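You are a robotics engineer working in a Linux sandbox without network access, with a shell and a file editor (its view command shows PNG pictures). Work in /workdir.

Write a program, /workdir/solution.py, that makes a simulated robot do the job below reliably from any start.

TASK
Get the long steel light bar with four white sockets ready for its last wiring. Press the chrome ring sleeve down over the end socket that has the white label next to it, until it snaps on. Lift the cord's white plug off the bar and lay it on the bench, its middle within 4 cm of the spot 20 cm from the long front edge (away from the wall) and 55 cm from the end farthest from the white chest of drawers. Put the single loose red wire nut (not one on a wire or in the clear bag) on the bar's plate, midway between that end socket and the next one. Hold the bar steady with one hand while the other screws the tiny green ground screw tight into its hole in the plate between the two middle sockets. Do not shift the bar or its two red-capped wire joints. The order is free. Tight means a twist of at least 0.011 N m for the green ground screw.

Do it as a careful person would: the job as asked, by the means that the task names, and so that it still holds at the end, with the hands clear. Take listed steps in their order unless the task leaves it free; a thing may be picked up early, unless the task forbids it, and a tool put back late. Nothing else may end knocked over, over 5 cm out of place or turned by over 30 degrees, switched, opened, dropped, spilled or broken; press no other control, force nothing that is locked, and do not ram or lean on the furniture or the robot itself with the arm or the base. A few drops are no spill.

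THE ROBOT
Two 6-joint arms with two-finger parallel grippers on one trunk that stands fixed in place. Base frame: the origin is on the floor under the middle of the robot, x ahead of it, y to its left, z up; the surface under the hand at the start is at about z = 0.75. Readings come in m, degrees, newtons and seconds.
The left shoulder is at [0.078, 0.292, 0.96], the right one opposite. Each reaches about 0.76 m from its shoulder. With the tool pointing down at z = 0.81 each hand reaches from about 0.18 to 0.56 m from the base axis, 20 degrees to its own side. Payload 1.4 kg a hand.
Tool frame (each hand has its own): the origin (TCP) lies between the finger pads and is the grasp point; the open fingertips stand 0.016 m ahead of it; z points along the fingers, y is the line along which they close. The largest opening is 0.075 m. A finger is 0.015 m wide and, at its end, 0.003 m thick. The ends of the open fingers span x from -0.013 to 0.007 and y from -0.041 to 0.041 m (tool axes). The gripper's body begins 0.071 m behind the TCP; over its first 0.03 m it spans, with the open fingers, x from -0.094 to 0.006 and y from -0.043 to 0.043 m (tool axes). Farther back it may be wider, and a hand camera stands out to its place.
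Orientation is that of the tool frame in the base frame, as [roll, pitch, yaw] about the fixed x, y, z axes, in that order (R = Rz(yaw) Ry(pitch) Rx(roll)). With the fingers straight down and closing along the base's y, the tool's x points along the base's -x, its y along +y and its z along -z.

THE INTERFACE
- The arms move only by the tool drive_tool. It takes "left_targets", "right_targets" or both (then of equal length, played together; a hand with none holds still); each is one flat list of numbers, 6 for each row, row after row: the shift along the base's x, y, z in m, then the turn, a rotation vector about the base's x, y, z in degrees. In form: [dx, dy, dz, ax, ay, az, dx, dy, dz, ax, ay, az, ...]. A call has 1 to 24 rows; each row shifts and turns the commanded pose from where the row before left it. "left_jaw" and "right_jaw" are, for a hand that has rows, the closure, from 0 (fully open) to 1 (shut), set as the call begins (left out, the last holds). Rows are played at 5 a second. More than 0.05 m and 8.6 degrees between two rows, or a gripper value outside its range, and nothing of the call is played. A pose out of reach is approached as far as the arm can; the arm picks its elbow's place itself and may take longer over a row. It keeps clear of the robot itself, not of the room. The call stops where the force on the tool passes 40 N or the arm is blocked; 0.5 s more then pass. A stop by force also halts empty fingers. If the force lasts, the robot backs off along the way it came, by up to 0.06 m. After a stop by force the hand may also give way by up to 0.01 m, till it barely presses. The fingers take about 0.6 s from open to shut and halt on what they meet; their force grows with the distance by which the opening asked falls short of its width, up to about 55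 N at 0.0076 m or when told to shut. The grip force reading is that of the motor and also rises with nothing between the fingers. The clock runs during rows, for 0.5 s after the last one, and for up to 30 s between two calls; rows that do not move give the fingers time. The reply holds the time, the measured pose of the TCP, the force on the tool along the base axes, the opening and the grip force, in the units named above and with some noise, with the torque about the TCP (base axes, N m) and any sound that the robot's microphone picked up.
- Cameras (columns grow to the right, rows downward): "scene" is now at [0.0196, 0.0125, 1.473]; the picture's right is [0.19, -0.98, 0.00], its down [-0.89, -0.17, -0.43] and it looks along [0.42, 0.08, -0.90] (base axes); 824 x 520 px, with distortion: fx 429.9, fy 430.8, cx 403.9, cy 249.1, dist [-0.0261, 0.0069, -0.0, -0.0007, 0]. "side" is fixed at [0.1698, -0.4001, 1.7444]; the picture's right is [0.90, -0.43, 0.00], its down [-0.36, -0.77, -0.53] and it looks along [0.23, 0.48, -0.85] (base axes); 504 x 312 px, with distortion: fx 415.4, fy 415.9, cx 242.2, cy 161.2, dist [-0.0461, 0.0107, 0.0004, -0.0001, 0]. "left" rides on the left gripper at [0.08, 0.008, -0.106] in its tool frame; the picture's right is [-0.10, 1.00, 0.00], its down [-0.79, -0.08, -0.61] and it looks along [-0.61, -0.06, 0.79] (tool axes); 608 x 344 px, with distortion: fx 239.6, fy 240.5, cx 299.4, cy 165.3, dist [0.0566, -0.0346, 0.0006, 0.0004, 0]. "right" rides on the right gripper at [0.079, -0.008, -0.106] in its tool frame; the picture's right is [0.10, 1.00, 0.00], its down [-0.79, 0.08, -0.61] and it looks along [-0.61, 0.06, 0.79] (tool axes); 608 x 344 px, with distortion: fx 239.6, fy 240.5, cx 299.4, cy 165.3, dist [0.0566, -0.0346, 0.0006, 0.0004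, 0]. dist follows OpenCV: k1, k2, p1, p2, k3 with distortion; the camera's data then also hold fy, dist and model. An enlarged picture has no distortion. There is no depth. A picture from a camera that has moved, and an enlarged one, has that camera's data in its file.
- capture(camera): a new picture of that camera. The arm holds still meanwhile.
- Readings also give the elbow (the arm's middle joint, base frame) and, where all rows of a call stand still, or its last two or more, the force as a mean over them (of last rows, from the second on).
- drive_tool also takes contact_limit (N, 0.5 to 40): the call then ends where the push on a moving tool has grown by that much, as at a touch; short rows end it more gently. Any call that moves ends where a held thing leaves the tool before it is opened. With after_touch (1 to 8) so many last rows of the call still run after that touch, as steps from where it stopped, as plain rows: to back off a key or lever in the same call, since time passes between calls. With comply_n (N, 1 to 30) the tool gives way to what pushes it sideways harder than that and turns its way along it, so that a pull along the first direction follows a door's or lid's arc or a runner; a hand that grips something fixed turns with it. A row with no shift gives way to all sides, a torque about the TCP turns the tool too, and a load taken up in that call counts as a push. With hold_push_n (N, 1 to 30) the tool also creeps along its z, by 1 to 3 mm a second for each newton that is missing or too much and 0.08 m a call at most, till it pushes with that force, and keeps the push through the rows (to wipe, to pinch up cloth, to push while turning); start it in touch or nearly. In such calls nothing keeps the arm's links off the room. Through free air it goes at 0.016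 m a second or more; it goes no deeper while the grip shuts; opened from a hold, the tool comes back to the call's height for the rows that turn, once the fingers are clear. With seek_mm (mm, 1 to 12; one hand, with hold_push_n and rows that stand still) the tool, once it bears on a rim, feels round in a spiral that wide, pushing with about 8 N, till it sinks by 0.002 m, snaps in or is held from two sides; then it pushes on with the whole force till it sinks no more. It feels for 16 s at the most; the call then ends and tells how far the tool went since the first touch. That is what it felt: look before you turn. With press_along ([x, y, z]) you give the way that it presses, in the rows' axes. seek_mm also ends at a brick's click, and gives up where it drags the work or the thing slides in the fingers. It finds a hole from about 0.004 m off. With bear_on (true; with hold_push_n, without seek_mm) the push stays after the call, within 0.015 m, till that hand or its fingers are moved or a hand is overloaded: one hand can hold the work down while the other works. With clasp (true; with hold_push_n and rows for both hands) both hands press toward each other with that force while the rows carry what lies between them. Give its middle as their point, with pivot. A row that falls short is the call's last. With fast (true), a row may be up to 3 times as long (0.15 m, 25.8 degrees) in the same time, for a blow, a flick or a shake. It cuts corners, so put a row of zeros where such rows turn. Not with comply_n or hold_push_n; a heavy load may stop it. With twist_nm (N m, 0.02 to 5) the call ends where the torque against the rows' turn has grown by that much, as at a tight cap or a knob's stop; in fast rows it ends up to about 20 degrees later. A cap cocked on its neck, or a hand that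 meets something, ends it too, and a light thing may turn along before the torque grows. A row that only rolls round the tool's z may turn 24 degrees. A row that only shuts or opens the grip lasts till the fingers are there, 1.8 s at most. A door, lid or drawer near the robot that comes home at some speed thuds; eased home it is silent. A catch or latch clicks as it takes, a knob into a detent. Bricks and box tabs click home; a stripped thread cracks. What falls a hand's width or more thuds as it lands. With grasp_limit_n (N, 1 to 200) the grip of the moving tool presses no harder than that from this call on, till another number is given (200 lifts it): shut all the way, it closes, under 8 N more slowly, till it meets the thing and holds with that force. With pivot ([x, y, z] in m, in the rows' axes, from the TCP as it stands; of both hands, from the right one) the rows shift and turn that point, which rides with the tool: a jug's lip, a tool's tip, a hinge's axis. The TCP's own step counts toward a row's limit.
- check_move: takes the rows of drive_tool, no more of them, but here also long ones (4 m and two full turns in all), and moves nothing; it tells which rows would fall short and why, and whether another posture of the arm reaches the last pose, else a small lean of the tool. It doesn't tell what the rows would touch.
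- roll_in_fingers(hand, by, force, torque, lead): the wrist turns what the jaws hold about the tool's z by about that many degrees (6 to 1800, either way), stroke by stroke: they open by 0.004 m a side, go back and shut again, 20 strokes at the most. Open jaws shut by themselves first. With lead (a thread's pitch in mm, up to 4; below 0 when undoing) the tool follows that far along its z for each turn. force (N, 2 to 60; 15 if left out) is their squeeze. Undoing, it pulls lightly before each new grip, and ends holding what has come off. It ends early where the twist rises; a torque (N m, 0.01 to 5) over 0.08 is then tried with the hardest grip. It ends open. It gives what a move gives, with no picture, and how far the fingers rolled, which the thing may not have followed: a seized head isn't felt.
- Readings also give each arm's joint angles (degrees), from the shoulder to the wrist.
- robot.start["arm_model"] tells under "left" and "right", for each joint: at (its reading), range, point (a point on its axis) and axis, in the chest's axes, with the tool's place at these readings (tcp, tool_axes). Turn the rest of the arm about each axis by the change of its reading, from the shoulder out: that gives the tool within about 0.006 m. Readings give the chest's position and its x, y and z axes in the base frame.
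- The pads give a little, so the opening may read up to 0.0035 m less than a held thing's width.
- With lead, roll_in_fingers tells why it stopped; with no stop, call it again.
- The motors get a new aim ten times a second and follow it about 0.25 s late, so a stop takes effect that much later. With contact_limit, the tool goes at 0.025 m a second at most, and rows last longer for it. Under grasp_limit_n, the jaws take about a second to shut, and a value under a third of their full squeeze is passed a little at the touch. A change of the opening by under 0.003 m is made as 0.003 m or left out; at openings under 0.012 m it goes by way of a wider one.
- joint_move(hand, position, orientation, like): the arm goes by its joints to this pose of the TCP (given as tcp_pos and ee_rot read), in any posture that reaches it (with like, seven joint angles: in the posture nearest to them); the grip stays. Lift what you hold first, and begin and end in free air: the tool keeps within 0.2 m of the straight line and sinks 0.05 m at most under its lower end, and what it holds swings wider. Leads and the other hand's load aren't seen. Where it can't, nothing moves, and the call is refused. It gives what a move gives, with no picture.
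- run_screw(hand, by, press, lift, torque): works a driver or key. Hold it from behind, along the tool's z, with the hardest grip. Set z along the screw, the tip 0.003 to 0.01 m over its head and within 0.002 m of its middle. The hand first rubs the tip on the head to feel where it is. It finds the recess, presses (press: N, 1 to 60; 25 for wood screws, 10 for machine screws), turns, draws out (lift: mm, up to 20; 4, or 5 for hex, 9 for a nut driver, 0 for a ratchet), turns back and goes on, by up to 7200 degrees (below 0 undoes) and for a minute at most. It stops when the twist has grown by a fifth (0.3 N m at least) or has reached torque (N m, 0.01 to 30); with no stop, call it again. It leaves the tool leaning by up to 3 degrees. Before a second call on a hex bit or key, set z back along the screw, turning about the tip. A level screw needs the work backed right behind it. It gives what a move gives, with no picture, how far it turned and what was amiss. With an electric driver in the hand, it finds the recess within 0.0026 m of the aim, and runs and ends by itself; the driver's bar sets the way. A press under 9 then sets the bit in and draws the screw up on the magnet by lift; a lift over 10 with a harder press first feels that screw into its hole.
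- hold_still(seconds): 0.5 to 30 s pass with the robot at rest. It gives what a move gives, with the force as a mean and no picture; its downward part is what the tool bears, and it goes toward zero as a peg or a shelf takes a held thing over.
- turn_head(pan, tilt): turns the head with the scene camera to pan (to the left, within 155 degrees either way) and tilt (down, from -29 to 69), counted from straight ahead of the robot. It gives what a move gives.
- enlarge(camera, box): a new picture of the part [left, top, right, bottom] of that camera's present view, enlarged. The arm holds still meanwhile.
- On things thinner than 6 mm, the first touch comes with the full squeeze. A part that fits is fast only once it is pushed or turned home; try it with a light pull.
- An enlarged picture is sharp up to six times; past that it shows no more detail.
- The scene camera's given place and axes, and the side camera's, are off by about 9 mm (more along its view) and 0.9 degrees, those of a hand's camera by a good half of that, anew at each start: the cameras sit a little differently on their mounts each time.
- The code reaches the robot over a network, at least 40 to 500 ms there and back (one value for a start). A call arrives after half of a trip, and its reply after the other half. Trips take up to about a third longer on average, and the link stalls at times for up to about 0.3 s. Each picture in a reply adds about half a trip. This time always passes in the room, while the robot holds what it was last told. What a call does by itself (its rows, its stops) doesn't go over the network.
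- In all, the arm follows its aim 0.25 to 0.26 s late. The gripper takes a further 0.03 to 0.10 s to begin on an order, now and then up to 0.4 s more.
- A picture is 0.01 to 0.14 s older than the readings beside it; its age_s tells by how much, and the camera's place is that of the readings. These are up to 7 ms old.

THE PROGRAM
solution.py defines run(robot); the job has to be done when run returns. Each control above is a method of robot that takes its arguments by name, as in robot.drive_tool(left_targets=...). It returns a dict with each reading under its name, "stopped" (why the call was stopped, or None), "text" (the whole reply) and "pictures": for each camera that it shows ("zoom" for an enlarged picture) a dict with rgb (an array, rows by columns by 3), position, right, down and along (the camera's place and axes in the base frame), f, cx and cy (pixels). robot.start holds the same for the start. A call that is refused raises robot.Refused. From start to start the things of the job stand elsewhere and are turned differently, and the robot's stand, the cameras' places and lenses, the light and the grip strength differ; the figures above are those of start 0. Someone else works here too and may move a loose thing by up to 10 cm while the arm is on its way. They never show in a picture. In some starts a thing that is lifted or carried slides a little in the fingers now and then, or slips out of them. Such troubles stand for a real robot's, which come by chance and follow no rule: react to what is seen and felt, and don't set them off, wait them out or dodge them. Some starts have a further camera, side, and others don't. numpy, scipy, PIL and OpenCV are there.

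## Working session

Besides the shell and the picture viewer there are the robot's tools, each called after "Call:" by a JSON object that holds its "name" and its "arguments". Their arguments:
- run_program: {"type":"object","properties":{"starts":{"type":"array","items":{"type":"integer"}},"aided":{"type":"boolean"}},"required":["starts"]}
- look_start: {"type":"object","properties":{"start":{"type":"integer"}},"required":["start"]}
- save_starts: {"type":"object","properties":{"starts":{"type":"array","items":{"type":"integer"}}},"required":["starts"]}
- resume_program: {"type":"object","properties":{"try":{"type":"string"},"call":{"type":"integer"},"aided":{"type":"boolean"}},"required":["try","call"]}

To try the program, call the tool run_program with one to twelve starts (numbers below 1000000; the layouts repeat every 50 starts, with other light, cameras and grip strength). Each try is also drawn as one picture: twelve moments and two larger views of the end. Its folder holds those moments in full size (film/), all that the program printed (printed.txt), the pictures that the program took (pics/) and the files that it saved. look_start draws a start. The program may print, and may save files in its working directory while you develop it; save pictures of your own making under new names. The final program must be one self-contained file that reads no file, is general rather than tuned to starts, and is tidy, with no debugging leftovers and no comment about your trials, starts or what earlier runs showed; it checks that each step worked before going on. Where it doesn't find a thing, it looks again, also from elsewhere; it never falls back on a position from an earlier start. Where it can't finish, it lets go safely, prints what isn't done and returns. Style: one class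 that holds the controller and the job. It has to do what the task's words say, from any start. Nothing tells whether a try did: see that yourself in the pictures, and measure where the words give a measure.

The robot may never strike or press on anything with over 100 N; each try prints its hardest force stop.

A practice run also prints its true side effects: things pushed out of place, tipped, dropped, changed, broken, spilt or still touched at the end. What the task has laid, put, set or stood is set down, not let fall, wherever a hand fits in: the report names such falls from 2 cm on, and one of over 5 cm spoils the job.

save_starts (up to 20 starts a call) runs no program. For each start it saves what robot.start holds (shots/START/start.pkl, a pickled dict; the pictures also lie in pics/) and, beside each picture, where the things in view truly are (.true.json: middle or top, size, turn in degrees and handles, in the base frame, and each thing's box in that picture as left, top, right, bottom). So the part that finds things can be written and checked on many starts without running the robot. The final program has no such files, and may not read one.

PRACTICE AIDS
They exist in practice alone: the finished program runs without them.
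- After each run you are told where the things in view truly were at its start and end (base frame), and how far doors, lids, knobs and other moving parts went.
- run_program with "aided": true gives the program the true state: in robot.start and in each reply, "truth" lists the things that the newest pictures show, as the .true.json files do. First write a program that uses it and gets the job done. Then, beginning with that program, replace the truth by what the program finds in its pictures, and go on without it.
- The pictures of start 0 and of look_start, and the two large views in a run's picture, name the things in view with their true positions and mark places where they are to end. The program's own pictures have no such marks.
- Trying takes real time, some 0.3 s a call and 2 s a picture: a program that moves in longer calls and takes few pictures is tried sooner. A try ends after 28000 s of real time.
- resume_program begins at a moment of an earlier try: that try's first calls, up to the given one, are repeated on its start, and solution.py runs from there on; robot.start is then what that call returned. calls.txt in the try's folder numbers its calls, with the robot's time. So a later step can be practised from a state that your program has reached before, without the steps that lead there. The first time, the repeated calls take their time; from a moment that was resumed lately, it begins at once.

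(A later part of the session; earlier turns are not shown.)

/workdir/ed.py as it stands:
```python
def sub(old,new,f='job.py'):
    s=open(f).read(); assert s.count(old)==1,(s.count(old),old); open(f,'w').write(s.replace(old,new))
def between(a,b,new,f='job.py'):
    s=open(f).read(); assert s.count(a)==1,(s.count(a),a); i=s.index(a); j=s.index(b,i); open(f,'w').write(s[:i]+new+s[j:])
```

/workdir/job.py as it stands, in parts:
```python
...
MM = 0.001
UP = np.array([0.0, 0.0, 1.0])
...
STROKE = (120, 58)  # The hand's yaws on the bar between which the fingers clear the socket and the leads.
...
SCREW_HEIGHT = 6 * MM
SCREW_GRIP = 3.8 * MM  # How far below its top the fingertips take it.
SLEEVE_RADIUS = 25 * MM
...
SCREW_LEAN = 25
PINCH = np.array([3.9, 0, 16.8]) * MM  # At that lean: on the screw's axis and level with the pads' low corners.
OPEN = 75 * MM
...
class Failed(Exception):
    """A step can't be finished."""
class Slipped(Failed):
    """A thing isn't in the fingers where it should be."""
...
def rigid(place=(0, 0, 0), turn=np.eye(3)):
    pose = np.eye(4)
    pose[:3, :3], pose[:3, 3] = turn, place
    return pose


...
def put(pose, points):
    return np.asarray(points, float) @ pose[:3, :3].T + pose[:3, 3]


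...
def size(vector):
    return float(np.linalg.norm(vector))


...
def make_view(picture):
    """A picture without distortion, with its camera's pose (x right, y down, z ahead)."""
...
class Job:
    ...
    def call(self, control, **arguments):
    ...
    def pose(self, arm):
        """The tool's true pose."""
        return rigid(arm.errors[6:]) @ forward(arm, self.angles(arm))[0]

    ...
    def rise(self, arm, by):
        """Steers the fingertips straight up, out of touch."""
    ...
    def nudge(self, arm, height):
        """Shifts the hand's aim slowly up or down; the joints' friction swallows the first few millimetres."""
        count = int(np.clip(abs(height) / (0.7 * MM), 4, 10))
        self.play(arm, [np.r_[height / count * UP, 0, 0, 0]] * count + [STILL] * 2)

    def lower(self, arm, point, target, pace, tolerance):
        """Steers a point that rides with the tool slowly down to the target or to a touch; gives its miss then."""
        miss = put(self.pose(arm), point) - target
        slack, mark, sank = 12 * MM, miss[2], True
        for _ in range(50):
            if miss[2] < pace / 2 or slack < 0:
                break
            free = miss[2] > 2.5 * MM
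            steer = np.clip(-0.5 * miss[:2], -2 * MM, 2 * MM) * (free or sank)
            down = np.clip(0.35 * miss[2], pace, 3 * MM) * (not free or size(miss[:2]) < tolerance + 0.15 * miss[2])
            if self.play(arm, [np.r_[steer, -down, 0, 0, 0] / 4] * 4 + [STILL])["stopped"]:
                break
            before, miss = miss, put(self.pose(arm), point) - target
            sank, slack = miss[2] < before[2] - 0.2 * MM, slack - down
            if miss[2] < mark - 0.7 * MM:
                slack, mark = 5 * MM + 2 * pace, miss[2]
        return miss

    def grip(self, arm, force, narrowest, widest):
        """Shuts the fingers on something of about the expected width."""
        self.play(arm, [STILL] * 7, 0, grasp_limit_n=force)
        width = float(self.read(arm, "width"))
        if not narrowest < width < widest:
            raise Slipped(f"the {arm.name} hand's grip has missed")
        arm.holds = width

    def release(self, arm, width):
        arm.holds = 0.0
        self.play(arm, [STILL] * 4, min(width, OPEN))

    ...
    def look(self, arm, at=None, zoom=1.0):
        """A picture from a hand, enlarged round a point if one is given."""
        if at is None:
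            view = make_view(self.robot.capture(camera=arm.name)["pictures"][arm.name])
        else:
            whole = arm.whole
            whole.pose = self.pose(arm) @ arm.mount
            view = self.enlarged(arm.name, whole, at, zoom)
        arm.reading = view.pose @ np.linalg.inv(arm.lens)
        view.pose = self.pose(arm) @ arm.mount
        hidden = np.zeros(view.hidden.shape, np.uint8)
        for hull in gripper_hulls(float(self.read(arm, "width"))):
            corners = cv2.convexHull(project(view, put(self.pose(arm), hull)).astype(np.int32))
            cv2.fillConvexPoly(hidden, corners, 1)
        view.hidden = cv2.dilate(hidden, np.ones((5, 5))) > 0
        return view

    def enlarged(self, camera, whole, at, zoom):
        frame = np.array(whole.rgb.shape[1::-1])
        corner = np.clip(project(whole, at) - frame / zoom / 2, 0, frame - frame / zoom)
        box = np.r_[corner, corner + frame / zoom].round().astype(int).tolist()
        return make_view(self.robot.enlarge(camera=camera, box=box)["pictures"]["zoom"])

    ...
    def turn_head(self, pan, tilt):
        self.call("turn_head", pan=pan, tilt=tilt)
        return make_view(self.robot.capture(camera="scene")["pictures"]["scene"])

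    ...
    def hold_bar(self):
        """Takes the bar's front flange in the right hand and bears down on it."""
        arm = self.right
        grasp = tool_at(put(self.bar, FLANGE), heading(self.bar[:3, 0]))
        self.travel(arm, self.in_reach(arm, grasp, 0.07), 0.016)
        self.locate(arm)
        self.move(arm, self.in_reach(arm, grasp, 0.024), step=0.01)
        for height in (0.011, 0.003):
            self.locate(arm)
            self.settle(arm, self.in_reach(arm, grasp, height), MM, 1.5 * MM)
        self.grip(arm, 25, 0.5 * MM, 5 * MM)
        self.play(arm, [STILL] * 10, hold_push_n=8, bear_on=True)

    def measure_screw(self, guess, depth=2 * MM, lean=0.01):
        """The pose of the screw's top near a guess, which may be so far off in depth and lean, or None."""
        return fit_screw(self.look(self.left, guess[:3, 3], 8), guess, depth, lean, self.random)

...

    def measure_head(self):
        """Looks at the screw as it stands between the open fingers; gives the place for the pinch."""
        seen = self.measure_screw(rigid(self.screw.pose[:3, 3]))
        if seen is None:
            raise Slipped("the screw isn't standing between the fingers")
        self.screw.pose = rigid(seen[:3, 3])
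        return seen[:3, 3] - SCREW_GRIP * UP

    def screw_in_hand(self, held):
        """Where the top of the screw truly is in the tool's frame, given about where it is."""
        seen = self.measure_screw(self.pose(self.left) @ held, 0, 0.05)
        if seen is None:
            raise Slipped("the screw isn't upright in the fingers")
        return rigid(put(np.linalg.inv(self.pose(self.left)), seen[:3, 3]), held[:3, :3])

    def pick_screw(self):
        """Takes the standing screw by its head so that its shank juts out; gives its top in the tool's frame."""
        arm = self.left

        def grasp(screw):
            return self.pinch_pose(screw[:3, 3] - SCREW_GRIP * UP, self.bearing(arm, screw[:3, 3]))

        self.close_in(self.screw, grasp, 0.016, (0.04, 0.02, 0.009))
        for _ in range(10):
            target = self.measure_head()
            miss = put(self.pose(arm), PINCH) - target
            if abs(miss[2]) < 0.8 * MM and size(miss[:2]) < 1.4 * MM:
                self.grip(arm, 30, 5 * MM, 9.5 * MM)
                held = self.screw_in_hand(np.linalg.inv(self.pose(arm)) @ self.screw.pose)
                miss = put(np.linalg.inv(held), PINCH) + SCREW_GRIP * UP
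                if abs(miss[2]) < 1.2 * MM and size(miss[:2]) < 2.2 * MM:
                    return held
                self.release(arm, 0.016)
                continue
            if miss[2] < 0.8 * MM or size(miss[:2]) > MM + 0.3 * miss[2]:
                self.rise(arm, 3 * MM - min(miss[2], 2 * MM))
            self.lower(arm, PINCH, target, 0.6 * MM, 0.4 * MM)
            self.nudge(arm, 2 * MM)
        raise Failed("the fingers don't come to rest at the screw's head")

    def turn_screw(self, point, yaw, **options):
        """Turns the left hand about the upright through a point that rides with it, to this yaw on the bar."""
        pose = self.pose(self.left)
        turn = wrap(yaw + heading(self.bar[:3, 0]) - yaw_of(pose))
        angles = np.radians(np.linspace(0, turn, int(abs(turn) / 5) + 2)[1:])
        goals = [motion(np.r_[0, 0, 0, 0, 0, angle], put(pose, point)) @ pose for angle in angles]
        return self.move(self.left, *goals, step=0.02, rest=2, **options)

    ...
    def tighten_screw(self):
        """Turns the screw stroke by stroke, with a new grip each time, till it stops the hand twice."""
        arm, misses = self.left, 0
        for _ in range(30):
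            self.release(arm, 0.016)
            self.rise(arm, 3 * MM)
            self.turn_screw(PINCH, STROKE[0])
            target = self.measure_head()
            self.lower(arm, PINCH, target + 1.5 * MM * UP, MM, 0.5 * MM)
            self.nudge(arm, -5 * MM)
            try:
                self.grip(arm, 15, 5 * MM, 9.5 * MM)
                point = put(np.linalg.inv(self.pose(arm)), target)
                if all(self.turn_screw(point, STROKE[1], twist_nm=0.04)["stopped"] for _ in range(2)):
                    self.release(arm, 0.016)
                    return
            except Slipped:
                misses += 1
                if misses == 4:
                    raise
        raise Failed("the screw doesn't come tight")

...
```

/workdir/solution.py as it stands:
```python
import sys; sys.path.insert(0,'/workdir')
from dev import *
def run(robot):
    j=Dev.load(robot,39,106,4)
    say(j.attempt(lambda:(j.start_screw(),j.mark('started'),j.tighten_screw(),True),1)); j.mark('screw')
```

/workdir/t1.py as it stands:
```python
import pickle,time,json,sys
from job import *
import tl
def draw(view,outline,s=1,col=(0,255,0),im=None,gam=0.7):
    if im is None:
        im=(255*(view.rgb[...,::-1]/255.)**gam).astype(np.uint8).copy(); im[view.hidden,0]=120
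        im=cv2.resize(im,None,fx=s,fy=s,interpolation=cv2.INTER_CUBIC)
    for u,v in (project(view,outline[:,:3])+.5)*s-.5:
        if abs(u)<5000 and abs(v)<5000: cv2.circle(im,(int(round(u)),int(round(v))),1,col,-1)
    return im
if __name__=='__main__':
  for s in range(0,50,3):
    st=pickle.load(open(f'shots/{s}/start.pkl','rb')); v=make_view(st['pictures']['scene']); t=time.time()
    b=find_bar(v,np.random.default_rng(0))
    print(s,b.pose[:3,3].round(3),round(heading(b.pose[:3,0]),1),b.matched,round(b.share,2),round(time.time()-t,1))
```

View /workdir/v/a.png

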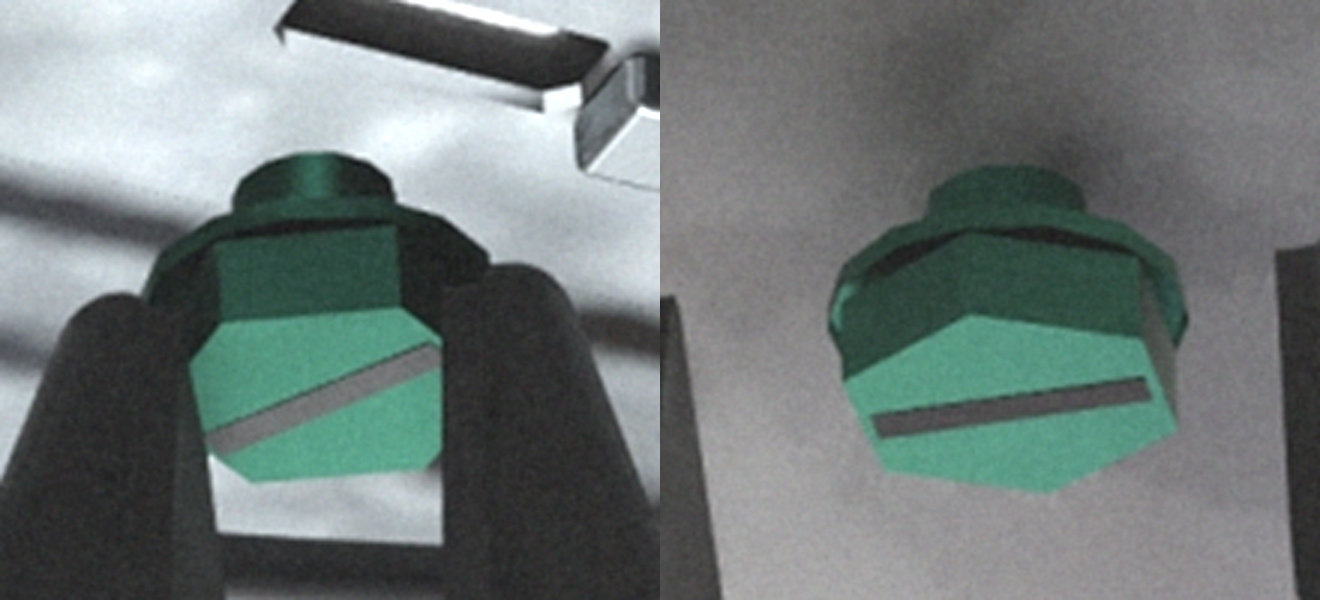

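```bash
cd /workdir
python - <<'E'
from ed import *
sub('''            view = make_view(self.robot.capture(camera=arm.name)["pictures"][arm.name])''','''            view = make_view(self.call("capture", camera=arm.name)["pictures"][arm.name])''')
sub('''        arm.reading = view.pose @ np.linalg.inv(arm.lens)
''','')
sub('''make_view(self.robot.enlarge(camera=camera, box=box)["pictures"]["zoom"])''','''make_view(self.call("enlarge", camera=camera, box=box)["pictures"]["zoom"])''')
sub('''make_view(self.robot.capture(camera="scene")["pictures"]["scene"])''','''make_view(self.call("capture", camera="scene")["pictures"]["scene"])''')
sub("SCREW_GRIP = 3.8 * MM","SCREW_GRIP = 3.6 * MM")
sub("PINCH = np.array([3.9, 0, 16.8]) * MM","PINCH = np.array([4.8, 0, 17.1]) * MM")
sub("hold_push_n=8, bear_on","hold_push_n=14, bear_on")
between("    def measure_head(self)","    def screw_in_hand",'''    def measure_head(self, trust=1.0):
        """Looks at the screw as it stands between the open fingers; gives the place for the pinch."""
        known = self.screw.pose[:3, 3]
        seen = self.measure_screw(rigid(known))
        if seen is None:
            raise Slipped("the screw isn't standing between the fingers")
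        change = seen[:3, 3] - known
        self.screw.pose = rigid(known + change * (trust if size(change) < 2 * MM else 1))
        return self.screw.pose[:3, 3] - SCREW_GRIP * UP

''')
between("        for _ in range(10):\n            target = self.measure_head()","        raise Failed(\"the fingers don't",'''        for tries in range(12):
            target = self.measure_head(0.6 if tries else 1)
            miss = put(self.pose(arm), PINCH) - target
            if abs(miss[2]) < MM and size(miss[:2]) < 1.5 * MM:
                self.grip(arm, 30, 5 * MM, 9.5 * MM)
                held = self.screw_in_hand(np.linalg.inv(self.pose(arm)) @ self.screw.pose)
                miss = put(np.linalg.inv(held), PINCH) + SCREW_GRIP * UP
                if -1.2 * MM < miss[2] < 1.6 * MM and size(miss[:2]) < 2.5 * MM:
                    return held
                self.release(arm, 0.016)
                continue
            if miss[2] < MM or size(miss[:2]) > 1.2 * MM + 0.3 * miss[2]:
                self.rise(arm, 2.5 * MM - min(miss[2], 1.5 * MM))
            self.lower(arm, PINCH, target, 0.7 * MM, 0.5 * MM)
            self.nudge(arm, 1.5 * MM)
''')
sub("slack, mark = 5 * MM + 2 * pace, miss[2]","slack, mark = 7 * MM + pace, miss[2]")
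sub('''            self.release(arm, 0.016)
            self.rise(arm, 3 * MM)
            self.turn_screw(PINCH, STROKE[0])
''','''            self.nudge(arm, 5 * MM)
            self.release(arm, 0.016)
            self.nudge(arm, 9 * MM)
            self.turn_screw(PINCH, STROKE[0])
''')
sub("            self.lower(arm, PINCH, target + 1.5 * MM * UP, MM, 0.5 * MM)\n            self.nudge(arm, -5 * MM)","            self.lower(arm, PINCH, target + MM * UP, 1.5 * MM, 0.8 * MM)\n            self.nudge(arm, -3 * MM)")
sub("                point = put(np.linalg.inv(self.pose(arm)), target)\n","                point = put(np.linalg.inv(self.pose(arm)), target) * [1, 0, 1]\n")
E
grep -n "def drive_screw" -A20 job.py
```

```text
1289:    def drive_screw(self):
1290-        """Screws the ground screw in while the other hand holds the bar; tells whether it sits tight."""
1291-        for arm in (self.left, self.right):
1292-            self.ready(arm)
1293-        self.seek(self.screw)
1294-        hole = put(self.bar, GROUND_HOLE)
1295-        self.hold_bar()
1296-        self.start_screw()
1297-        self.tighten_screw()
1298-        self.rise(self.left, 5 * MM)
1299-        self.locate(self.left)
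1300-        top = self.measure_screw(rigid(hole + 3.2 * MM * UP))
1301-        self.withdraw(self.left)
1302-        self.release(self.right, 0.016)
1303-        self.withdraw(self.right)
1304-        return top is not None and size(top[:3, 3] - hole - 3.2 * MM * UP) < 5 * MM
1305-
1306-    # ------------------------------------------------------------ the sleeve
1307-
1308-    def measure_sleeve(self, view, guess):
1309-        """The sleeve's pose near a guess, or None."""
```

```bash
cd /workdir && wc -l job.py dev.py solution.py && sed -n 1,420p job.py
```

```text
 1425 job.py
  133 dev.py
    5 solution.py
 1563 total
"""Gets the light bar ready for its last wiring: ground screw, chrome sleeve, plug and wire nut."""
from types import SimpleNamespace as Record

import cv2
import numpy as np
from scipy.spatial.transform import Rotation

MM = 0.001
UP = np.array([0.0, 0.0, 1.0])
STILL = np.zeros(6)

# The bench, and the plug's spot on it. The chest of drawers stands at its right end.
BENCH = 0.75
CLEAR = BENCH + 0.115
SPOT_FROM_FRONT = 0.20
SPOT_FROM_LEFT_END = 0.55

# The bar, in its own frame: x along it toward the label, z up from the bench.
SOCKETS = np.array([-217.5, -72.5, 72.5, 217.5]) * MM
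SOCKET_TOP = 40.5 * MM
PLATE = 1.5 * MM
GROUND_HOLE = np.array([-23.4 * MM, -12.6 * MM, PLATE])
LABEL = np.array([179 * MM, -27.65 * MM, PLATE])
FLANGE = np.array([185 * MM, -52.2 * MM, PLATE])
NUT_SPOT = np.array([SOCKETS[2:].mean(), -3 * MM, PLATE])
SLEEVE_SEAT = np.array([SOCKETS[3], 0, 21 * MM])
PAST_THE_LEADS = -27 * MM
STROKE = (120, 58)  # The hand's yaws on the bar between which the fingers clear the socket and the leads.

# The small parts.
SCREW_HEIGHT = 6 * MM
SCREW_GRIP = 3.6 * MM  # How far below its top the fingertips take it.
SLEEVE_RADIUS = 25 * MM
SLEEVE_HEIGHT = 22 * MM
NUT_RADIUS = 7 * MM
NUT_HEIGHT = 24 * MM
PLUG_MIDDLE = 8.5 * MM

# The gripper, in the tool's frame.
TIP = 16 * MM
PAD_FRONT = 5.5 * MM
SCREW_LEAN = 25
PINCH = np.array([4.8, 0, 17.1]) * MM  # At that lean: on the screw's axis and level with the pads' low corners.
OPEN = 75 * MM
PAD_CORNERS = np.array([[PAD_FRONT, side * OPEN / 2, TIP] for side in (-1, 1)])
JOINTS = [0, 1, 3, 4, 5, 6]


class Failed(Exception):
    """A step can't be finished."""


class Slipped(Failed):
    """A thing isn't in the fingers where it should be."""


# ---------------------------------------------------------------- geometry

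def rigid(place=(0, 0, 0), turn=np.eye(3)):
    pose = np.eye(4)
    pose[:3, :3], pose[:3, 3] = turn, place
    return pose


def spin(vector):
    return Rotation.from_rotvec(vector).as_matrix()


def about_z(degrees):
    return spin(np.radians(degrees) * UP)


def rotvec(turn):
    return Rotation.from_matrix(turn).as_rotvec()


def put(pose, points):
    return np.asarray(points, float) @ pose[:3, :3].T + pose[:3, 3]


def heading(vector):
    return np.degrees(np.arctan2(vector[1], vector[0]))


def level(degrees):
    return about_z(degrees)[:, 0]


def wrap(degrees, period=360):
    return (degrees + period / 2) % period - period / 2


def size(vector):
    return float(np.linalg.norm(vector))


def motion(twist, pivot):
    """The rigid motion that turns about the pivot by twist[3:] and shifts by twist[:3]."""
    turn = spin(twist[3:])
    return rigid(pivot - turn @ pivot + twist[:3], turn)


def tool_at(tip, yaw, lean=0.0, toward=None):
    """The tool's pose with its fingertips at tip, its camera looking to yaw and its fingers leaning."""
    axis = np.cross(level(yaw if toward is None else toward), UP)
    turn = spin(np.radians(lean) * axis) @ about_z(yaw) @ np.diag([-1.0, 1.0, -1.0])
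    return rigid(np.asarray(tip) - TIP * turn[:, 2], turn)


def tip_of(pose):
    return put(pose, TIP * UP)


def yaw_of(pose):
    return heading(-pose[:3, 0])


def forward(arm, angles):
    """The tool's pose at these joint angles, and how it shifts and turns with each of them."""
    pose, points, axes = np.eye(4), [], []
    for point, axis, angle in zip(arm.points, arm.axes, angles - arm.zero):
        points.append(put(pose, point))
        axes.append(pose[:3, :3] @ axis)
        pose = pose @ motion(np.r_[0, 0, 0, angle * axis], point)
    pose = pose @ arm.home
    return pose, np.vstack([np.cross(axes, pose[:3, 3] - points).T, np.transpose(axes)])


def difference(goal, pose):
    return np.r_[goal[:3, 3] - pose[:3, 3], rotvec(goal[:3, :3] @ pose[:3, :3].T)]


def inverse(arm, goal, angles):
    """The joint angles that come nearest to the goal, and by how much they miss it."""
    scale = np.array([1, 1, 1, 0.3, 0.3, 0.3])
    for _ in range(40):
        pose, jacobian = forward(arm, angles)
        miss, jacobian = scale * difference(goal, pose), scale[:, None] * jacobian
        if size(miss) < 1e-6:
            break
        step = np.linalg.solve(jacobian.T @ jacobian + 1e-6 * np.eye(6), jacobian.T @ miss)
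        angles = np.clip(angles + step * min(1, 0.3 / np.abs(step).max()), *arm.limits.T)
    return angles, size(miss)


# ---------------------------------------------------------------- pictures

def make_view(picture):
    """A picture without distortion, with its camera's pose (x right, y down, z ahead)."""
    rgb, f, cx, cy = picture["rgb"], picture["f"], picture["cx"], picture["cy"]
    if "dist" in picture:
        lens = np.array([[f, 0, cx], [0, picture.get("fy", f), cy], [0, 0, 1]])
        ideal = np.array([[f, 0, cx], [0, f, cy], [0, 0, 1]])
        maps = cv2.initUndistortRectifyMap(lens, picture["dist"], None, ideal, rgb.shape[1::-1], cv2.CV_32FC1)
        rgb = cv2.remap(rgb, *maps, cv2.INTER_CUBIC, borderMode=cv2.BORDER_REPLICATE)
    axes = Rotation.from_matrix(np.transpose([picture[k] for k in ("right", "down", "along")])).as_matrix()
    return Record(rgb=rgb, f=f, centre=np.array([cx, cy]), pose=rigid(picture["position"], axes),
                  hidden=np.zeros(rgb.shape[:2], bool))


def project(view, points):
    local = (np.asarray(points) - view.pose[:3, 3]) @ view.pose[:3, :3]
    return view.centre + view.f * local[..., :2] / np.maximum(local[..., 2:], 1e-3)


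def rays(view, pixels):
    flat = (np.asarray(pixels, float) - view.centre) / view.f
    return np.concatenate([flat, np.ones_like(flat[..., :1])], -1) @ view.pose[:3, :3].T


def on_level(view, pixels, z):
    ray = rays(view, pixels)
    return view.pose[:3, 3] + ray * (z - view.pose[2, 3]) / np.minimum(ray[..., 2:], -1e-3)


def sample(image, pixels, method=cv2.INTER_LINEAR):
    pixels = pixels.astype(np.float32)
    return np.concatenate([cv2.remap(image, part, None, method)
                           for part in np.array_split(pixels, len(pixels) // 30000 + 1)])


def visible(view, pixels):
    inside = np.all((pixels > 2) & (pixels < np.array(view.hidden.shape[::-1]) - 3), -1)
    column, row = np.where(inside[..., None], pixels, 0).round().astype(int).T
    return inside & ~view.hidden[row, column].T


def gradients(view):
    """The slope of the picture's brightness, or of its tint (if it has one) where that is steeper."""
    def slope_of(image):
        return np.dstack([cv2.Sobel(image, cv2.CV_32F, 1, 0), cv2.Sobel(image, cv2.CV_32F, 0, 1)]) / 8

    slope = slope_of(cv2.GaussianBlur(np.sqrt(view.rgb.astype(np.float32).mean(2) + 4), (0, 0), 0.8))
    if hasattr(view, "tint"):
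        tint = slope_of(view.tint)
        slope = np.where(np.linalg.norm(tint, axis=2, keepdims=True) > np.linalg.norm(slope, axis=2, keepdims=True),
                         tint, slope)
    slope[view.hidden] = 0
    return slope


def doubled(vectors, floor=0.0):
    """Directions with their angle doubled, so that opposite ones agree; short ones fade out."""
    x, y = vectors[..., 0], vectors[..., 1]
    return np.stack([x * x - y * y, 2 * x * y], -1) / (x * x + y * y + floor ** 2 + 1e-12)[..., None]


# An outline is an array with a row for each edge point: its place, its tangent and its weight.

def circle(centre, radius, count, weight=1.0):
    angle = np.linspace(0, 2 * np.pi, count, endpoint=False) + 0.1
    out = np.c_[np.cos(angle), np.sin(angle), 0 * angle]
    return np.c_[centre + radius * out, np.cross(UP, out), np.full(count, weight)]


def polyline(corners, spacing, weight=1.0):
    rows = []
    for a, b in zip(np.array(corners[:-1], float), np.array(corners[1:], float)):
        count = max(1, round(size(b - a) / spacing))
        rows += [np.r_[a + (b - a) * (k + 0.5) / count, (b - a) / size(b - a), weight] for k in range(count)]
    return np.array(rows)


def placed(outline, pose):
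    return np.c_[put(pose, outline[:, :3]), outline[:, 3:6] @ pose[:3, :3].T, outline[:, 6]]


def facing(outline, centre, eye):
    """Which points of a circle lie on the side that is turned to the eye."""
    return ((outline[:, :2] - centre[:2]) * (eye[:2] - outline[:, :2])).sum(1) > 0


def wall_lines(foot, radius, heights, eye, weight):
    """The two outermost lines of an upright cylinder, as seen from the eye."""
    half = np.degrees(np.arccos(min(1, radius / size((eye - foot)[:2]))))
    return [polyline([foot + radius * level(heading(eye - foot) + side * half) + z * UP for z in heights], 5 * MM, weight)
            for side in (-1, 1)]


def bar_outline(pose, view):
    """The edges of the bar that the camera can see."""
    eye, parts = put(np.linalg.inv(pose), view.pose[:3, 3]), []
    for x in SOCKETS:
        top = np.array([x, 0, SOCKET_TOP])
        far, near = circle(top, 17 * MM, 28, 1.5), circle(top, 16.45 * MM, 28)
        parts += [far[~facing(far, top, eye)], near[facing(near, top, eye)], circle(top, 14.75 * MM, 28, 1.5)]
        parts += wall_lines(top * [1, 1, 0], 17.05 * MM, (8 * MM, 38 * MM), eye, 1.5)
    parts += [circle(GROUND_HOLE, 1.95 * MM, 10), circle([-2.3 * MM, 1.7 * MM, PLATE], 1.45 * MM, 8, 0.7)]
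    label = [LABEL + [x * 25.4 * MM, y * 14.25 * MM, 0] for x, y in ((-1, -1), (1, -1), (1, 1), (-1, 1), (-1, -1))]
    parts.append(polyline(label, 5 * MM, 1.5))
    for side in (-1, 1):
        foot = 0 if side * eye[1] > 52 * MM else PLATE
        for y, z, weight in ((52.2 * MM, 8.3 * MM, 0.9), (52 * MM, foot, 0.4)):
            parts.append(polyline([(x * MM, side * y, z) for x in (-241, 241)], 8 * MM, weight))
        parts.append(polyline([(side * 241 * MM, y * MM, PLATE) for y in (-45, 45)], 6.5 * MM))
        for x in (166, 169.7):
            parts.append(polyline([(side * x * MM, y * MM, PLATE) for y in (-8.5, 3.5)], 3 * MM))
    outline = np.vstack(parts)
    for x in SOCKETS:
        sight, socket = eye - outline[:, :3], [x, 0] - outline[:, :2]
        nearest = np.clip((socket * sight[:, :2]).sum(1) / (sight[:, :2] ** 2).sum(1),
                          0, np.maximum((SOCKET_TOP - outline[:, 2]) / sight[:, 2], 0))
        clear = np.linalg.norm(socket - nearest[:, None] * sight[:, :2], axis=1) > 16.5 * MM
        outline = outline[clear | (outline[:, 2] > SOCKET_TOP - MM)]
    return placed(outline, pose)


def screw_outline(pose, view):
    """The edges of the screw's hexagon head and washer; the pose is that of the middle of its top."""
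    eye = put(np.linalg.inv(pose), view.pose[:3, 3])
    corners = [4.355 * MM * level(angle) for angle in range(30, 400, 60)]
    foot = polyline([corner - 2.46 * MM * UP for corner in corners], 0.6 * MM, 0.5)
    washer = np.vstack([circle(-depth * MM * UP, 4.45 * MM, 40, 0.7) for depth in (2.46, 3.18)])
    turned_to_eye = (np.cross(foot[:, 3:6], UP) * (eye - foot[:, :3])).sum(1) > 0.2 * size(eye)
    return placed(np.vstack([polyline(corners, 0.6 * MM), foot[turned_to_eye],
                             washer[facing(washer, np.zeros(3), eye)]]), pose)


def sleeve_outline(pose, view):
    """The edges of the sleeve; the pose is that of the middle of its lower end."""
    eye, foot = put(np.linalg.inv(pose), view.pose[:3, 3]), np.zeros(3)
    outside, lip = circle(foot, SLEEVE_RADIUS, 60), circle(1.5 * MM * UP, SLEEVE_RADIUS - 2.2 * MM, 60, 0.5)
    rim = [circle(SLEEVE_HEIGHT * UP, SLEEVE_RADIUS - wall, 70, weight) for wall, weight in ((0.8 * MM, 1), (0, 0.7))]
    return placed(np.vstack([*rim, outside[facing(outside, foot, eye)], lip[~facing(lip, foot, eye)]]), pose)


def plug_outline(pose, view):
    """The edges of the plug as it lies flat; the pose is that of its middle, with x toward the prongs."""
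    eye, lines = put(np.linalg.inv(pose), view.pose[:3, 3]) / MM, []
    for back, front, half, top in ((-7.8, 7, 10.3, 6.3), (7, 9, 11.4, 7.2), (-24, -8.5, 7.8, 4.8)):
        lines.append([(back, half, top), (front, half, top), (front, -half, top), (back, -half, top)])
    lines.append([(-24, -7.8, 4.8), (-24, 7.8, 4.8)])
    lines += [[(x, -8.5, 5.6), (x, 8.5, 5.6)] for x in (-18.5, -15.2, -11.9)]
    prongs = [[(13, y, z), (24.5, y, z)] for y in (-6.35, 6.35) for z in (-3.2, 3.2) if z > 0 or abs(eye[1]) > 25]
    return placed(np.vstack([polyline(np.array(line) * MM, 1.5 * MM, 1 + (line in prongs))
                             for line in lines + prongs]), pose)


def nut_hull(pose, view):
    """The pixels round the wire nut; the pose is that of its middle, with z toward its closed end."""
    rims = [circle(z * NUT_HEIGHT / 2 * UP, radius, 16)[:, :3] for z, radius in ((-1, NUT_RADIUS), (1, 4.6 * MM))]
    return cv2.convexHull(project(view, put(pose, np.vstack(rims))).astype(np.float32))[:, 0]


def seen_edges(view, outline):
    """Where the outline's points lie in the picture, their normals there and their pixels per metre."""
    pixels = project(view, outline[:, :3])
    along = project(view, outline[:, :3] + 1e-4 * outline[:, 3:6]) - pixels
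    length = np.linalg.norm(along, axis=1) + 1e-9
    return pixels, along[:, ::-1] * [-1, 1] / length[:, None], length * 1e4


def moved_pixels(view, points, twists, pivot):
    """The points' pixels after each of these motions."""
    turns = (view.pose[:3, :3].T @ spin(twists[:, 3:])).astype(np.float32)
    origins = ((pivot + twists[:, :3] - view.pose[:3, 3]) @ view.pose[:3, :3]).astype(np.float32)
    local = (points - pivot).astype(np.float32) @ turns.transpose(0, 2, 1) + origins[:, None]
    return view.centre.astype(np.float32) + np.float32(view.f) * local[..., :2] / np.maximum(local[..., 2:], 1e-3)


def search(view, slope, outline, pivot, spread, count, random):
    """Anneals a swarm of guesses, in units of the spread, toward the best match of edge directions."""
    pixels, normals, scale = seen_edges(view, outline)
    near = np.flatnonzero(np.all((pixels > -40) & (pixels < np.array(slope.shape[1::-1]) + 40), 1))
    guesses = random.normal(size=(count, spread.shape[1]))
    guesses[0] = 0
    if len(near) < 8:
        return guesses[0]
    wanted = doubled(normals) * (outline[:, 6] * np.sqrt(scale / np.median(scale[near])))[:, None]
    directions, jitter = doubled(slope, 0.15), 0.35 * (6000 / max(count, 6000)) ** 0.3
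    for blur, keep, children in ((4, 400, 10), (3, 200, 12), (2.2, 120, 16), (1.6, 60, 24), (1.1, 30, 30),
                                 (0.8, 10, 60), (0.6, 1, 0)):
        used = random.permutation(near)[:max(120, 2000000 // len(guesses))]
        field = cv2.GaussianBlur(directions, (0, 0), blur)
        score = np.concatenate([
            np.einsum("npk,pk->n", sample(field, moved_pixels(view, outline[used, :3], part @ spread.T, pivot)),
                      wanted[used].astype(np.float32))
            for part in np.array_split(guesses, len(guesses) // 4000 + 1)])
        best = guesses[np.argsort(0.004 * (guesses ** 2).sum(1) - score / max(score.max(), 1e-6))[:keep]]
        young = np.repeat(best, children, 0)
        apart = best[random.integers(keep, size=len(young))] - best[random.integers(keep, size=len(young))]
        young += (0.25 * apart * random.random((len(young), 1))
                  + jitter * random.normal(size=young.shape) * random.random((len(young), 1)))
        guesses, jitter = np.vstack([best, young]), jitter * 0.6
    return guesses[0]


def nearest_edges(view, slope, outline, reach):
    """The picture's edge next to each point of the outline, sought along its normal."""
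    pixels, normals, _ = seen_edges(view, outline)
    steps = np.arange(-reach, reach + 0.01, 0.25)
    probes = sample(slope, pixels[:, None] + normals[:, None] * steps[:, None], cv2.INTER_CUBIC)
    across = np.abs((probes * normals[:, None]).sum(2))
    along = np.abs((probes * (normals[:, None, ::-1] * [1, -1])).sum(2))
    peak = (across > 2 * along) & (across > 0.05)
    peak[:, 1:-1] &= (across[:, 1:-1] >= across[:, :-2]) & (across[:, 1:-1] > across[:, 2:])
    peak[:, [0, -1]] = False
    strength = peak * np.sqrt(across) * np.exp(-0.5 * (steps / (0.7 * reach)) ** 2)
    shown = visible(view, pixels)
    return pixels + normals * steps[strength.argmax(1), None], normals, shown & peak.any(1), shown


def fit(view, outline, pivot, spread, random, count=6000, slack=1.0):
    """Moves the outline onto the picture's edges. The spread's columns are the twists it may make.

    Gives the motion, its information matrix, the count of points that match and their share of those in view.
    """
    slope = gradients(view)
    guess = search(view, slope, outline, pivot, spread, count, random) if count else np.zeros(spread.shape[1])
    information, matched, shown = np.zeros((6, 6)), 0, np.zeros(1)
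    for reach in (3, 2, 1.5, 1.5):
        edges, normals, found, shown = nearest_edges(
            view, slope, placed(outline, motion(spread @ guess, pivot)), reach * slack)
        if found.sum() < 6:
            break
        for _ in range(3):
            twists = spread @ guess + np.vstack([np.zeros(6), 1e-3 * np.eye(6)])
            gaps = ((moved_pixels(view, outline[found, :3], twists, pivot) - edges[found]) * normals[found]).sum(2)
            jacobian, gap = (gaps[1:] - gaps[0]).T / 1e-3, gaps[0]
            weight = outline[found, 6] / (1 + (gap / (0.5 * slack)) ** 2) / (0.7 * slack) ** 2
            information = jacobian.T @ (jacobian * weight[:, None])
            guess = guess - np.linalg.solve(spread.T @ information @ spread + np.eye(len(guess)),
                                            spread.T @ jacobian.T @ (weight * gap) + guess)
        matched = int((np.abs(gap) < 0.7 * slack).sum())
    return Record(twist=spread @ guess, motion=motion(spread @ guess, pivot), information=information,
                  matched=matched, share=matched / max(1, shown.sum()))


def level_grid(middle, reach, step, z):
    """Points on a level plane; rows run along y and columns along x."""
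    x, y = np.meshgrid(*(np.arange(m - r, m + r, step) for m, r in zip(middle, reach)))
    return np.dstack([x, y, np.full_like(x, z)])


def ring_response(view, grid, radii):
    """How well level circles of these radii round each grid point follow the picture's edges."""
    step = grid[0, 1, 0] - grid[0, 0, 0]
    pixels = project(view, grid)
    flat = Record(rgb=sample(view.rgb, pixels, cv2.INTER_CUBIC), hidden=~visible(view, pixels))
    directions = doubled(gradients(flat), 0.15)
    half = int(max(radii) / step) + 3
    offsets = np.dstack(np.meshgrid(*[np.arange(-half, half + 1.0)] * 2))
    band = sum(np.exp(-0.5 * (np.linalg.norm(offsets, axis=2) - radius / step) ** 2) for radius in radii)
    kernel = (doubled(offsets) * (band / band.sum())[..., None]).astype(np.float32)
    return sum(cv2.filter2D(directions[..., k], -1, kernel[..., k]) for k in range(2))


def find_bar(view, random):
    """The bar's pose from four rings in a row; its label and holes tell which way round it lies."""
    step = 2 * MM
    grid = level_grid((0.5, 0), (0.4, 0.7), step, BENCH + SOCKET_TOP)
    rings = cv2.dilate(np.clip(ring_response(view, grid, [16 * MM]), 0, 0.5), np.ones((3, 3)))
    guesses = []
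    for yaw in np.arange(0, 180, 1.0):
        total = sum(cv2.warpAffine(rings, np.c_[np.eye(2), -x / step * level(yaw)[:2]], rings.shape[::-1])
                    for x in SOCKETS)
        guesses.append((total.max(), yaw, grid[np.unravel_index(total.argmax(), total.shape)]))
    guesses.sort(key=lambda guess: -guess[0])
    best, tried = None, []
    for _, yaw, middle in guesses:
```

```bash
cd /workdir && cat dev.py && cat ed.py && cat solution.py
```

```text
import sys,pickle,time,os,glob,hashlib,traceback
sys.path.insert(0,'/workdir')
import job
from job import *
from t1 import draw
np.set_printoptions(precision=1,suppress=True,linewidth=200,legacy='1.25')
LAST={}; CUR=[None]
LOG=open('log.txt','a') if os.getcwd()!='/workdir' else sys.stdout
def log(*a): print(*a,file=LOG,flush=True)
def say(*a): print(*a); LOG is sys.stdout or log(*a)
_fit=job.fit
def fit2(*a,**k):
    r=_fit(*a,**k); LAST['fit']=r; return r
job.fit=fit2
_best=job.best_fit
def best2(view,outline_of,*a,**k):
    r=_best(view,outline_of,*a,**k); j=CUR[0]; LAST['best']=r
    if j is not None and j.bar is not None:
        j.snap(view,outline_of.__name__[:-8],outline_of(r.pose,view))
        log(f'  fit#{j.n}',outline_of.__name__[:-8],r.matched,round(r.share,2),j.B(r.pose[:3,3]),'yaw',round(wrap(heading(r.pose[:3,0])-heading(j.bar[:3,0]))),'tilt',round(np.degrees(np.arccos(min(1,r.pose[2,2])))))
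    return r
job.best_fit=best2
_cord=job.find_cord
def cord2(view,bar,along):
    r=_cord(view,bar,along); j=CUR[0]
    if j: j.snap(view,'cord',pts=None if r is None else r+3*MM*UP); log(f'  cord#{j.n}',None if r is None else j.B(r))
    return r
job.find_cord=cord2
_nuts=job.find_nuts
def nuts2(view):
    r=_nuts(view); j=CUR[0]
    if j: j.snap(view,'nuts',pts=[n.pose[:3,3] for n in r] or None); log(f'  nuts#{j.n}',[(j.B(n.pose[:3,3]).tolist(),int(n.upright),round(n.share,2)) for n in r[:4]])
    return r
job.find_nuts=nuts2
_screw=job.find_screw
def screw2(view,*a):
    r=_screw(view,*a); j=CUR[0]
    if j: j.snap(view,'speck',pts=None if r is None else r[:3,3]); log(f'  speck#{j.n}',None if r is None else j.B(r[:3,3]))
    return r
job.find_screw=screw2
_line=job.strongest_line
def line2(*a):
    r=_line(*a); log('  line',round(heading(r[0]),2),round(r[1],4),round(r[2],1)); return r
job.strongest_line=line2
TRACE='find_the_bar find_the_spot calibrate seek close_in draw_through carry_plug lay_plug hold_bar pick_screw start_screw tighten_screw drive_screw press_sleeve place_nut let_go thread_holds grip release lower settle turn_screw measure_screw rise withdraw set_on_hole nudge screw_in_hand'.split()
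BIG='lay_plug drive_screw press_sleeve place_nut'.split()
class Dev(Job):
    n=0; goal=None; PICS=True; plate_error=0.
    def B(s,p): return (s.on_bar(p)*1000).round(1)
    def snap(s,view,tag,outline=None,pts=None):
        s.n+=1
        im=draw(view,np.zeros((0,7)) if outline is None else outline)
        if pts is not None:
            for u,v in project(view,np.atleast_2d(pts)):
                if abs(u)<5000 and abs(v)<5000: cv2.drawMarker(im,(int(round(u)),int(round(v))),(255,0,255),cv2.MARKER_CROSS,12,1)
        cv2.imwrite(f'd{s.n:03d}_{tag}.jpg',im)
        if tag!='loc' or not view.located: pickle.dump((view,s.bar),open(f'd{s.n:03d}_{tag}.pkl','wb'))
    def locate(s,arm,view=None):
        t=time.time(); v=super().locate(arm,view); r=LAST['fit']
        log(f'  locate#{s.n+1}',arm.name,'' if v.located else 'FAILED',r.matched,round(r.share,2),'tw',(r.twist[:3]*1000).round(1),np.degrees(r.twist[3:]).round(1),'tip',s.B(s.tip(arm)),round(time.time()-t,1))
        s.snap(v,'loc',bar_outline(s.bar,v)); return v
    def call(s,control,**k):
        r=super().call(control,**k); b=brief(r)
        if r.get('stopped') or 'heard' in r['text']: log('  !! call',s.calls,r.get('stopped'),'|',b)
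        return r
    def state(s,arm): 
        P=s.pose(arm); return f"{arm.name[0].upper()} tip {s.B(s.tip(arm))} yaw {wrap(yaw_of(P)-heading(s.bar[:3,0])):.0f} lean {np.degrees(np.arccos(min(1,-P[2,2]))):.0f} w {1000*float(s.read(arm,'width')):.1f} Fz {s.read(arm,'ft_force')[2]}"
    def __init__(s,robot):
        super().__init__(robot); s.calls=0; s.robot=Proxy(robot,s); CUR[0]=s; s.truth={}; s.note(robot.start)
    def note(s,r):
        for t in r.get('truth',[]) or []:
            if t['name'] in NAMES and 'centre' in t: s.truth[t['name']]=t
    def T(s,name):
        t=s.truth.get(name); b=s.truth.get('vanity light bar')
        if not t or not b: return None
        if not hasattr(s,'tb'): s.tb=rigid(np.r_[b['centre'][:2],.75]+[-.00025,.0005,0],about_z(-84.2))
        return (put(np.linalg.inv(s.tb),t['centre'])*1000).round().astype(int).tolist(),t.get('yaw'),t.get('tilt')
    def dump(s):
        os.makedirs('st',exist_ok=True)
        d={k:v for k,v in s.__dict__.items() if k not in('robot','goal','plug','screw','sleeve','nut')}
        d['poses']={k:getattr(s,k).pose for k in('plug','screw','sleeve','nut')}
        d['now']={k:v for k,v in s.now.items() if k not in('pictures','truth')}
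        class P(pickle.Pickler):
            def persistent_id(self,o):
                if isinstance(o,np.ndarray) and o.size>100000:
                    if id(o) not in HEAVY:
                        f=f'/workdir/heavy/{hashlib.md5(o.tobytes()).hexdigest()}.npy'; HEAVY[id(o)]=(o,f)
                        if not os.path.exists(f): np.save(f,o)
                    return HEAVY[id(o)][1]
        with open(f'st/{s.calls}.pkl','wb') as f: P(f).dump(d)
    @classmethod
    def load(c,robot,run,call,start=None):
        class U(pickle.Unpickler):
            def persistent_load(self,f): return np.load(f)
        s=c.__new__(c); d=U(open(glob.glob(f'/workdir/runs/{run:03d}_start{"*" if start is None else start}/st/{call}.pkl')[0],'rb')).load()
        poses=d.pop('poses'); s.__dict__.update(d); s.name_things()
        for k,p in poses.items(): getattr(s,k).pose=p
        s.robot=Proxy(robot,s); CUR[0]=s; return s
    def mark(s,tag): s.dump(); say('== MARK',tag,s.calls)
HEAVY={}
NAMES={'green ground screw':'screw','extension cord plug':'plug','spare wire nut':'nut','chrome socket sleeve':'sleeve','vanity light bar':'bar'}
def traced(name):
    def f(s,*a,**k):
        c=s.calls; t0=time.time(); arm=a[0] if a and hasattr(a[0],'lens') else (a[0].arm if a and hasattr(a[0],'arm') else s.left)
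        if name not in('grip','release','lower','settle','turn_screw','measure_screw','rise','withdraw','nudge','screw_in_hand'): log(f'> {name} @{c}',getattr(a[0],'name','') if a else '')
        try: r=getattr(Job,name)(s,*a,**k)
        except Exception as e:
            (say if name in BIG else log)(f'< {name} @{c}-{s.calls} RAISED',repr(e)); raise
        extra=''
        if name in('lower','settle'): extra='miss '+str(((put(s.pose(arm),a[1])-a[2]) if name=='lower' else s.tip(arm)-tip_of(a[1]))*1000)
        if name in('turn_screw','thread_holds','pick_screw'): extra=str(s.T('green ground screw'))
        if name=='measure_screw' and r is not None:
            h=np.linalg.inv(s.pose(arm))@r; extra=f"in tool {h[:3,3]*1000} pitch {np.degrees(np.arctan2(h[0,2],-h[2,2])):.0f} roll {np.degrees(np.arcsin(h[1,2])):.0f} truth {s.T('green ground screw')}"; r0=r
        if name=='set_on_hole': extra=f'plate_error {s.plate_error*1000:.1f} point {s.B(put(s.pose(arm),a[0]))}'
        if name in('pick_screw','screw_in_hand'): extra+=f' held {r[:3,3]*1000} pitch {np.degrees(np.arctan2(r[0,2],-r[2,2])):.0f}'
        if name in('seek','close_in'): extra=f"at {s.B(a[0].pose[:3,3])} truth {[s.T(n) for n,m in NAMES.items() if m in a[0].name]}"
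        if name=='find_the_spot': extra=f'spot {s.B(s.spot)} (true {put(np.linalg.inv(TB),[.315,.19,.75])*1000})'
        shown=r['stopped'] if isinstance(r,dict) else ('' if isinstance(r,np.ndarray) else round(r*1000,1) if isinstance(r,float) else r)
        if name in BIG: say(f'< {name} @{c}-{s.calls}',shown,f'{time.time()-t0:.0f}s')
        elif s.calls>c: log(f'< {name} @{c}-{s.calls}',shown,s.state(arm) if s.bar is not None else '',extra)
        return r
    return f
for n in TRACE: setattr(Dev,n,traced(n))
class Proxy:
    def __init__(s,r,j): s.r=r; s.j=j; s.start=r.start; s.Refused=getattr(r,'Refused',Exception)
    def __getattr__(s,n):
        def f(**k):
            s.j.dump(); out=getattr(s.r,n)(**k); s.j.calls+=1; s.j.note(out); return out
        return f
TB=rigid([0.50675,0.0695,0.75],about_z(-84.2))
def brief(r):
    keys=('time_s','left_','right_','chest','head')
    return ' | '.join(l for l in r['text'].split('\n') if not l.startswith(keys))[:400]
def sub(old,new,f='job.py'):
    s=open(f).read(); assert s.count(old)==1,(s.count(old),old); open(f,'w').write(s.replace(old,new))
def between(a,b,new,f='job.py'):
    s=open(f).read(); assert s.count(a)==1,(s.count(a),a); i=s.index(a); j=s.index(b,i); open(f,'w').write(s[:i]+new+s[j:])
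import sys; sys.path.insert(0,'/workdir')
from dev import *
def run(robot):
    j=Dev.load(robot,39,106,4)
    say(j.attempt(lambda:(j.start_screw(),j.mark('started'),j.tighten_screw(),True),1)); j.mark('screw')
```

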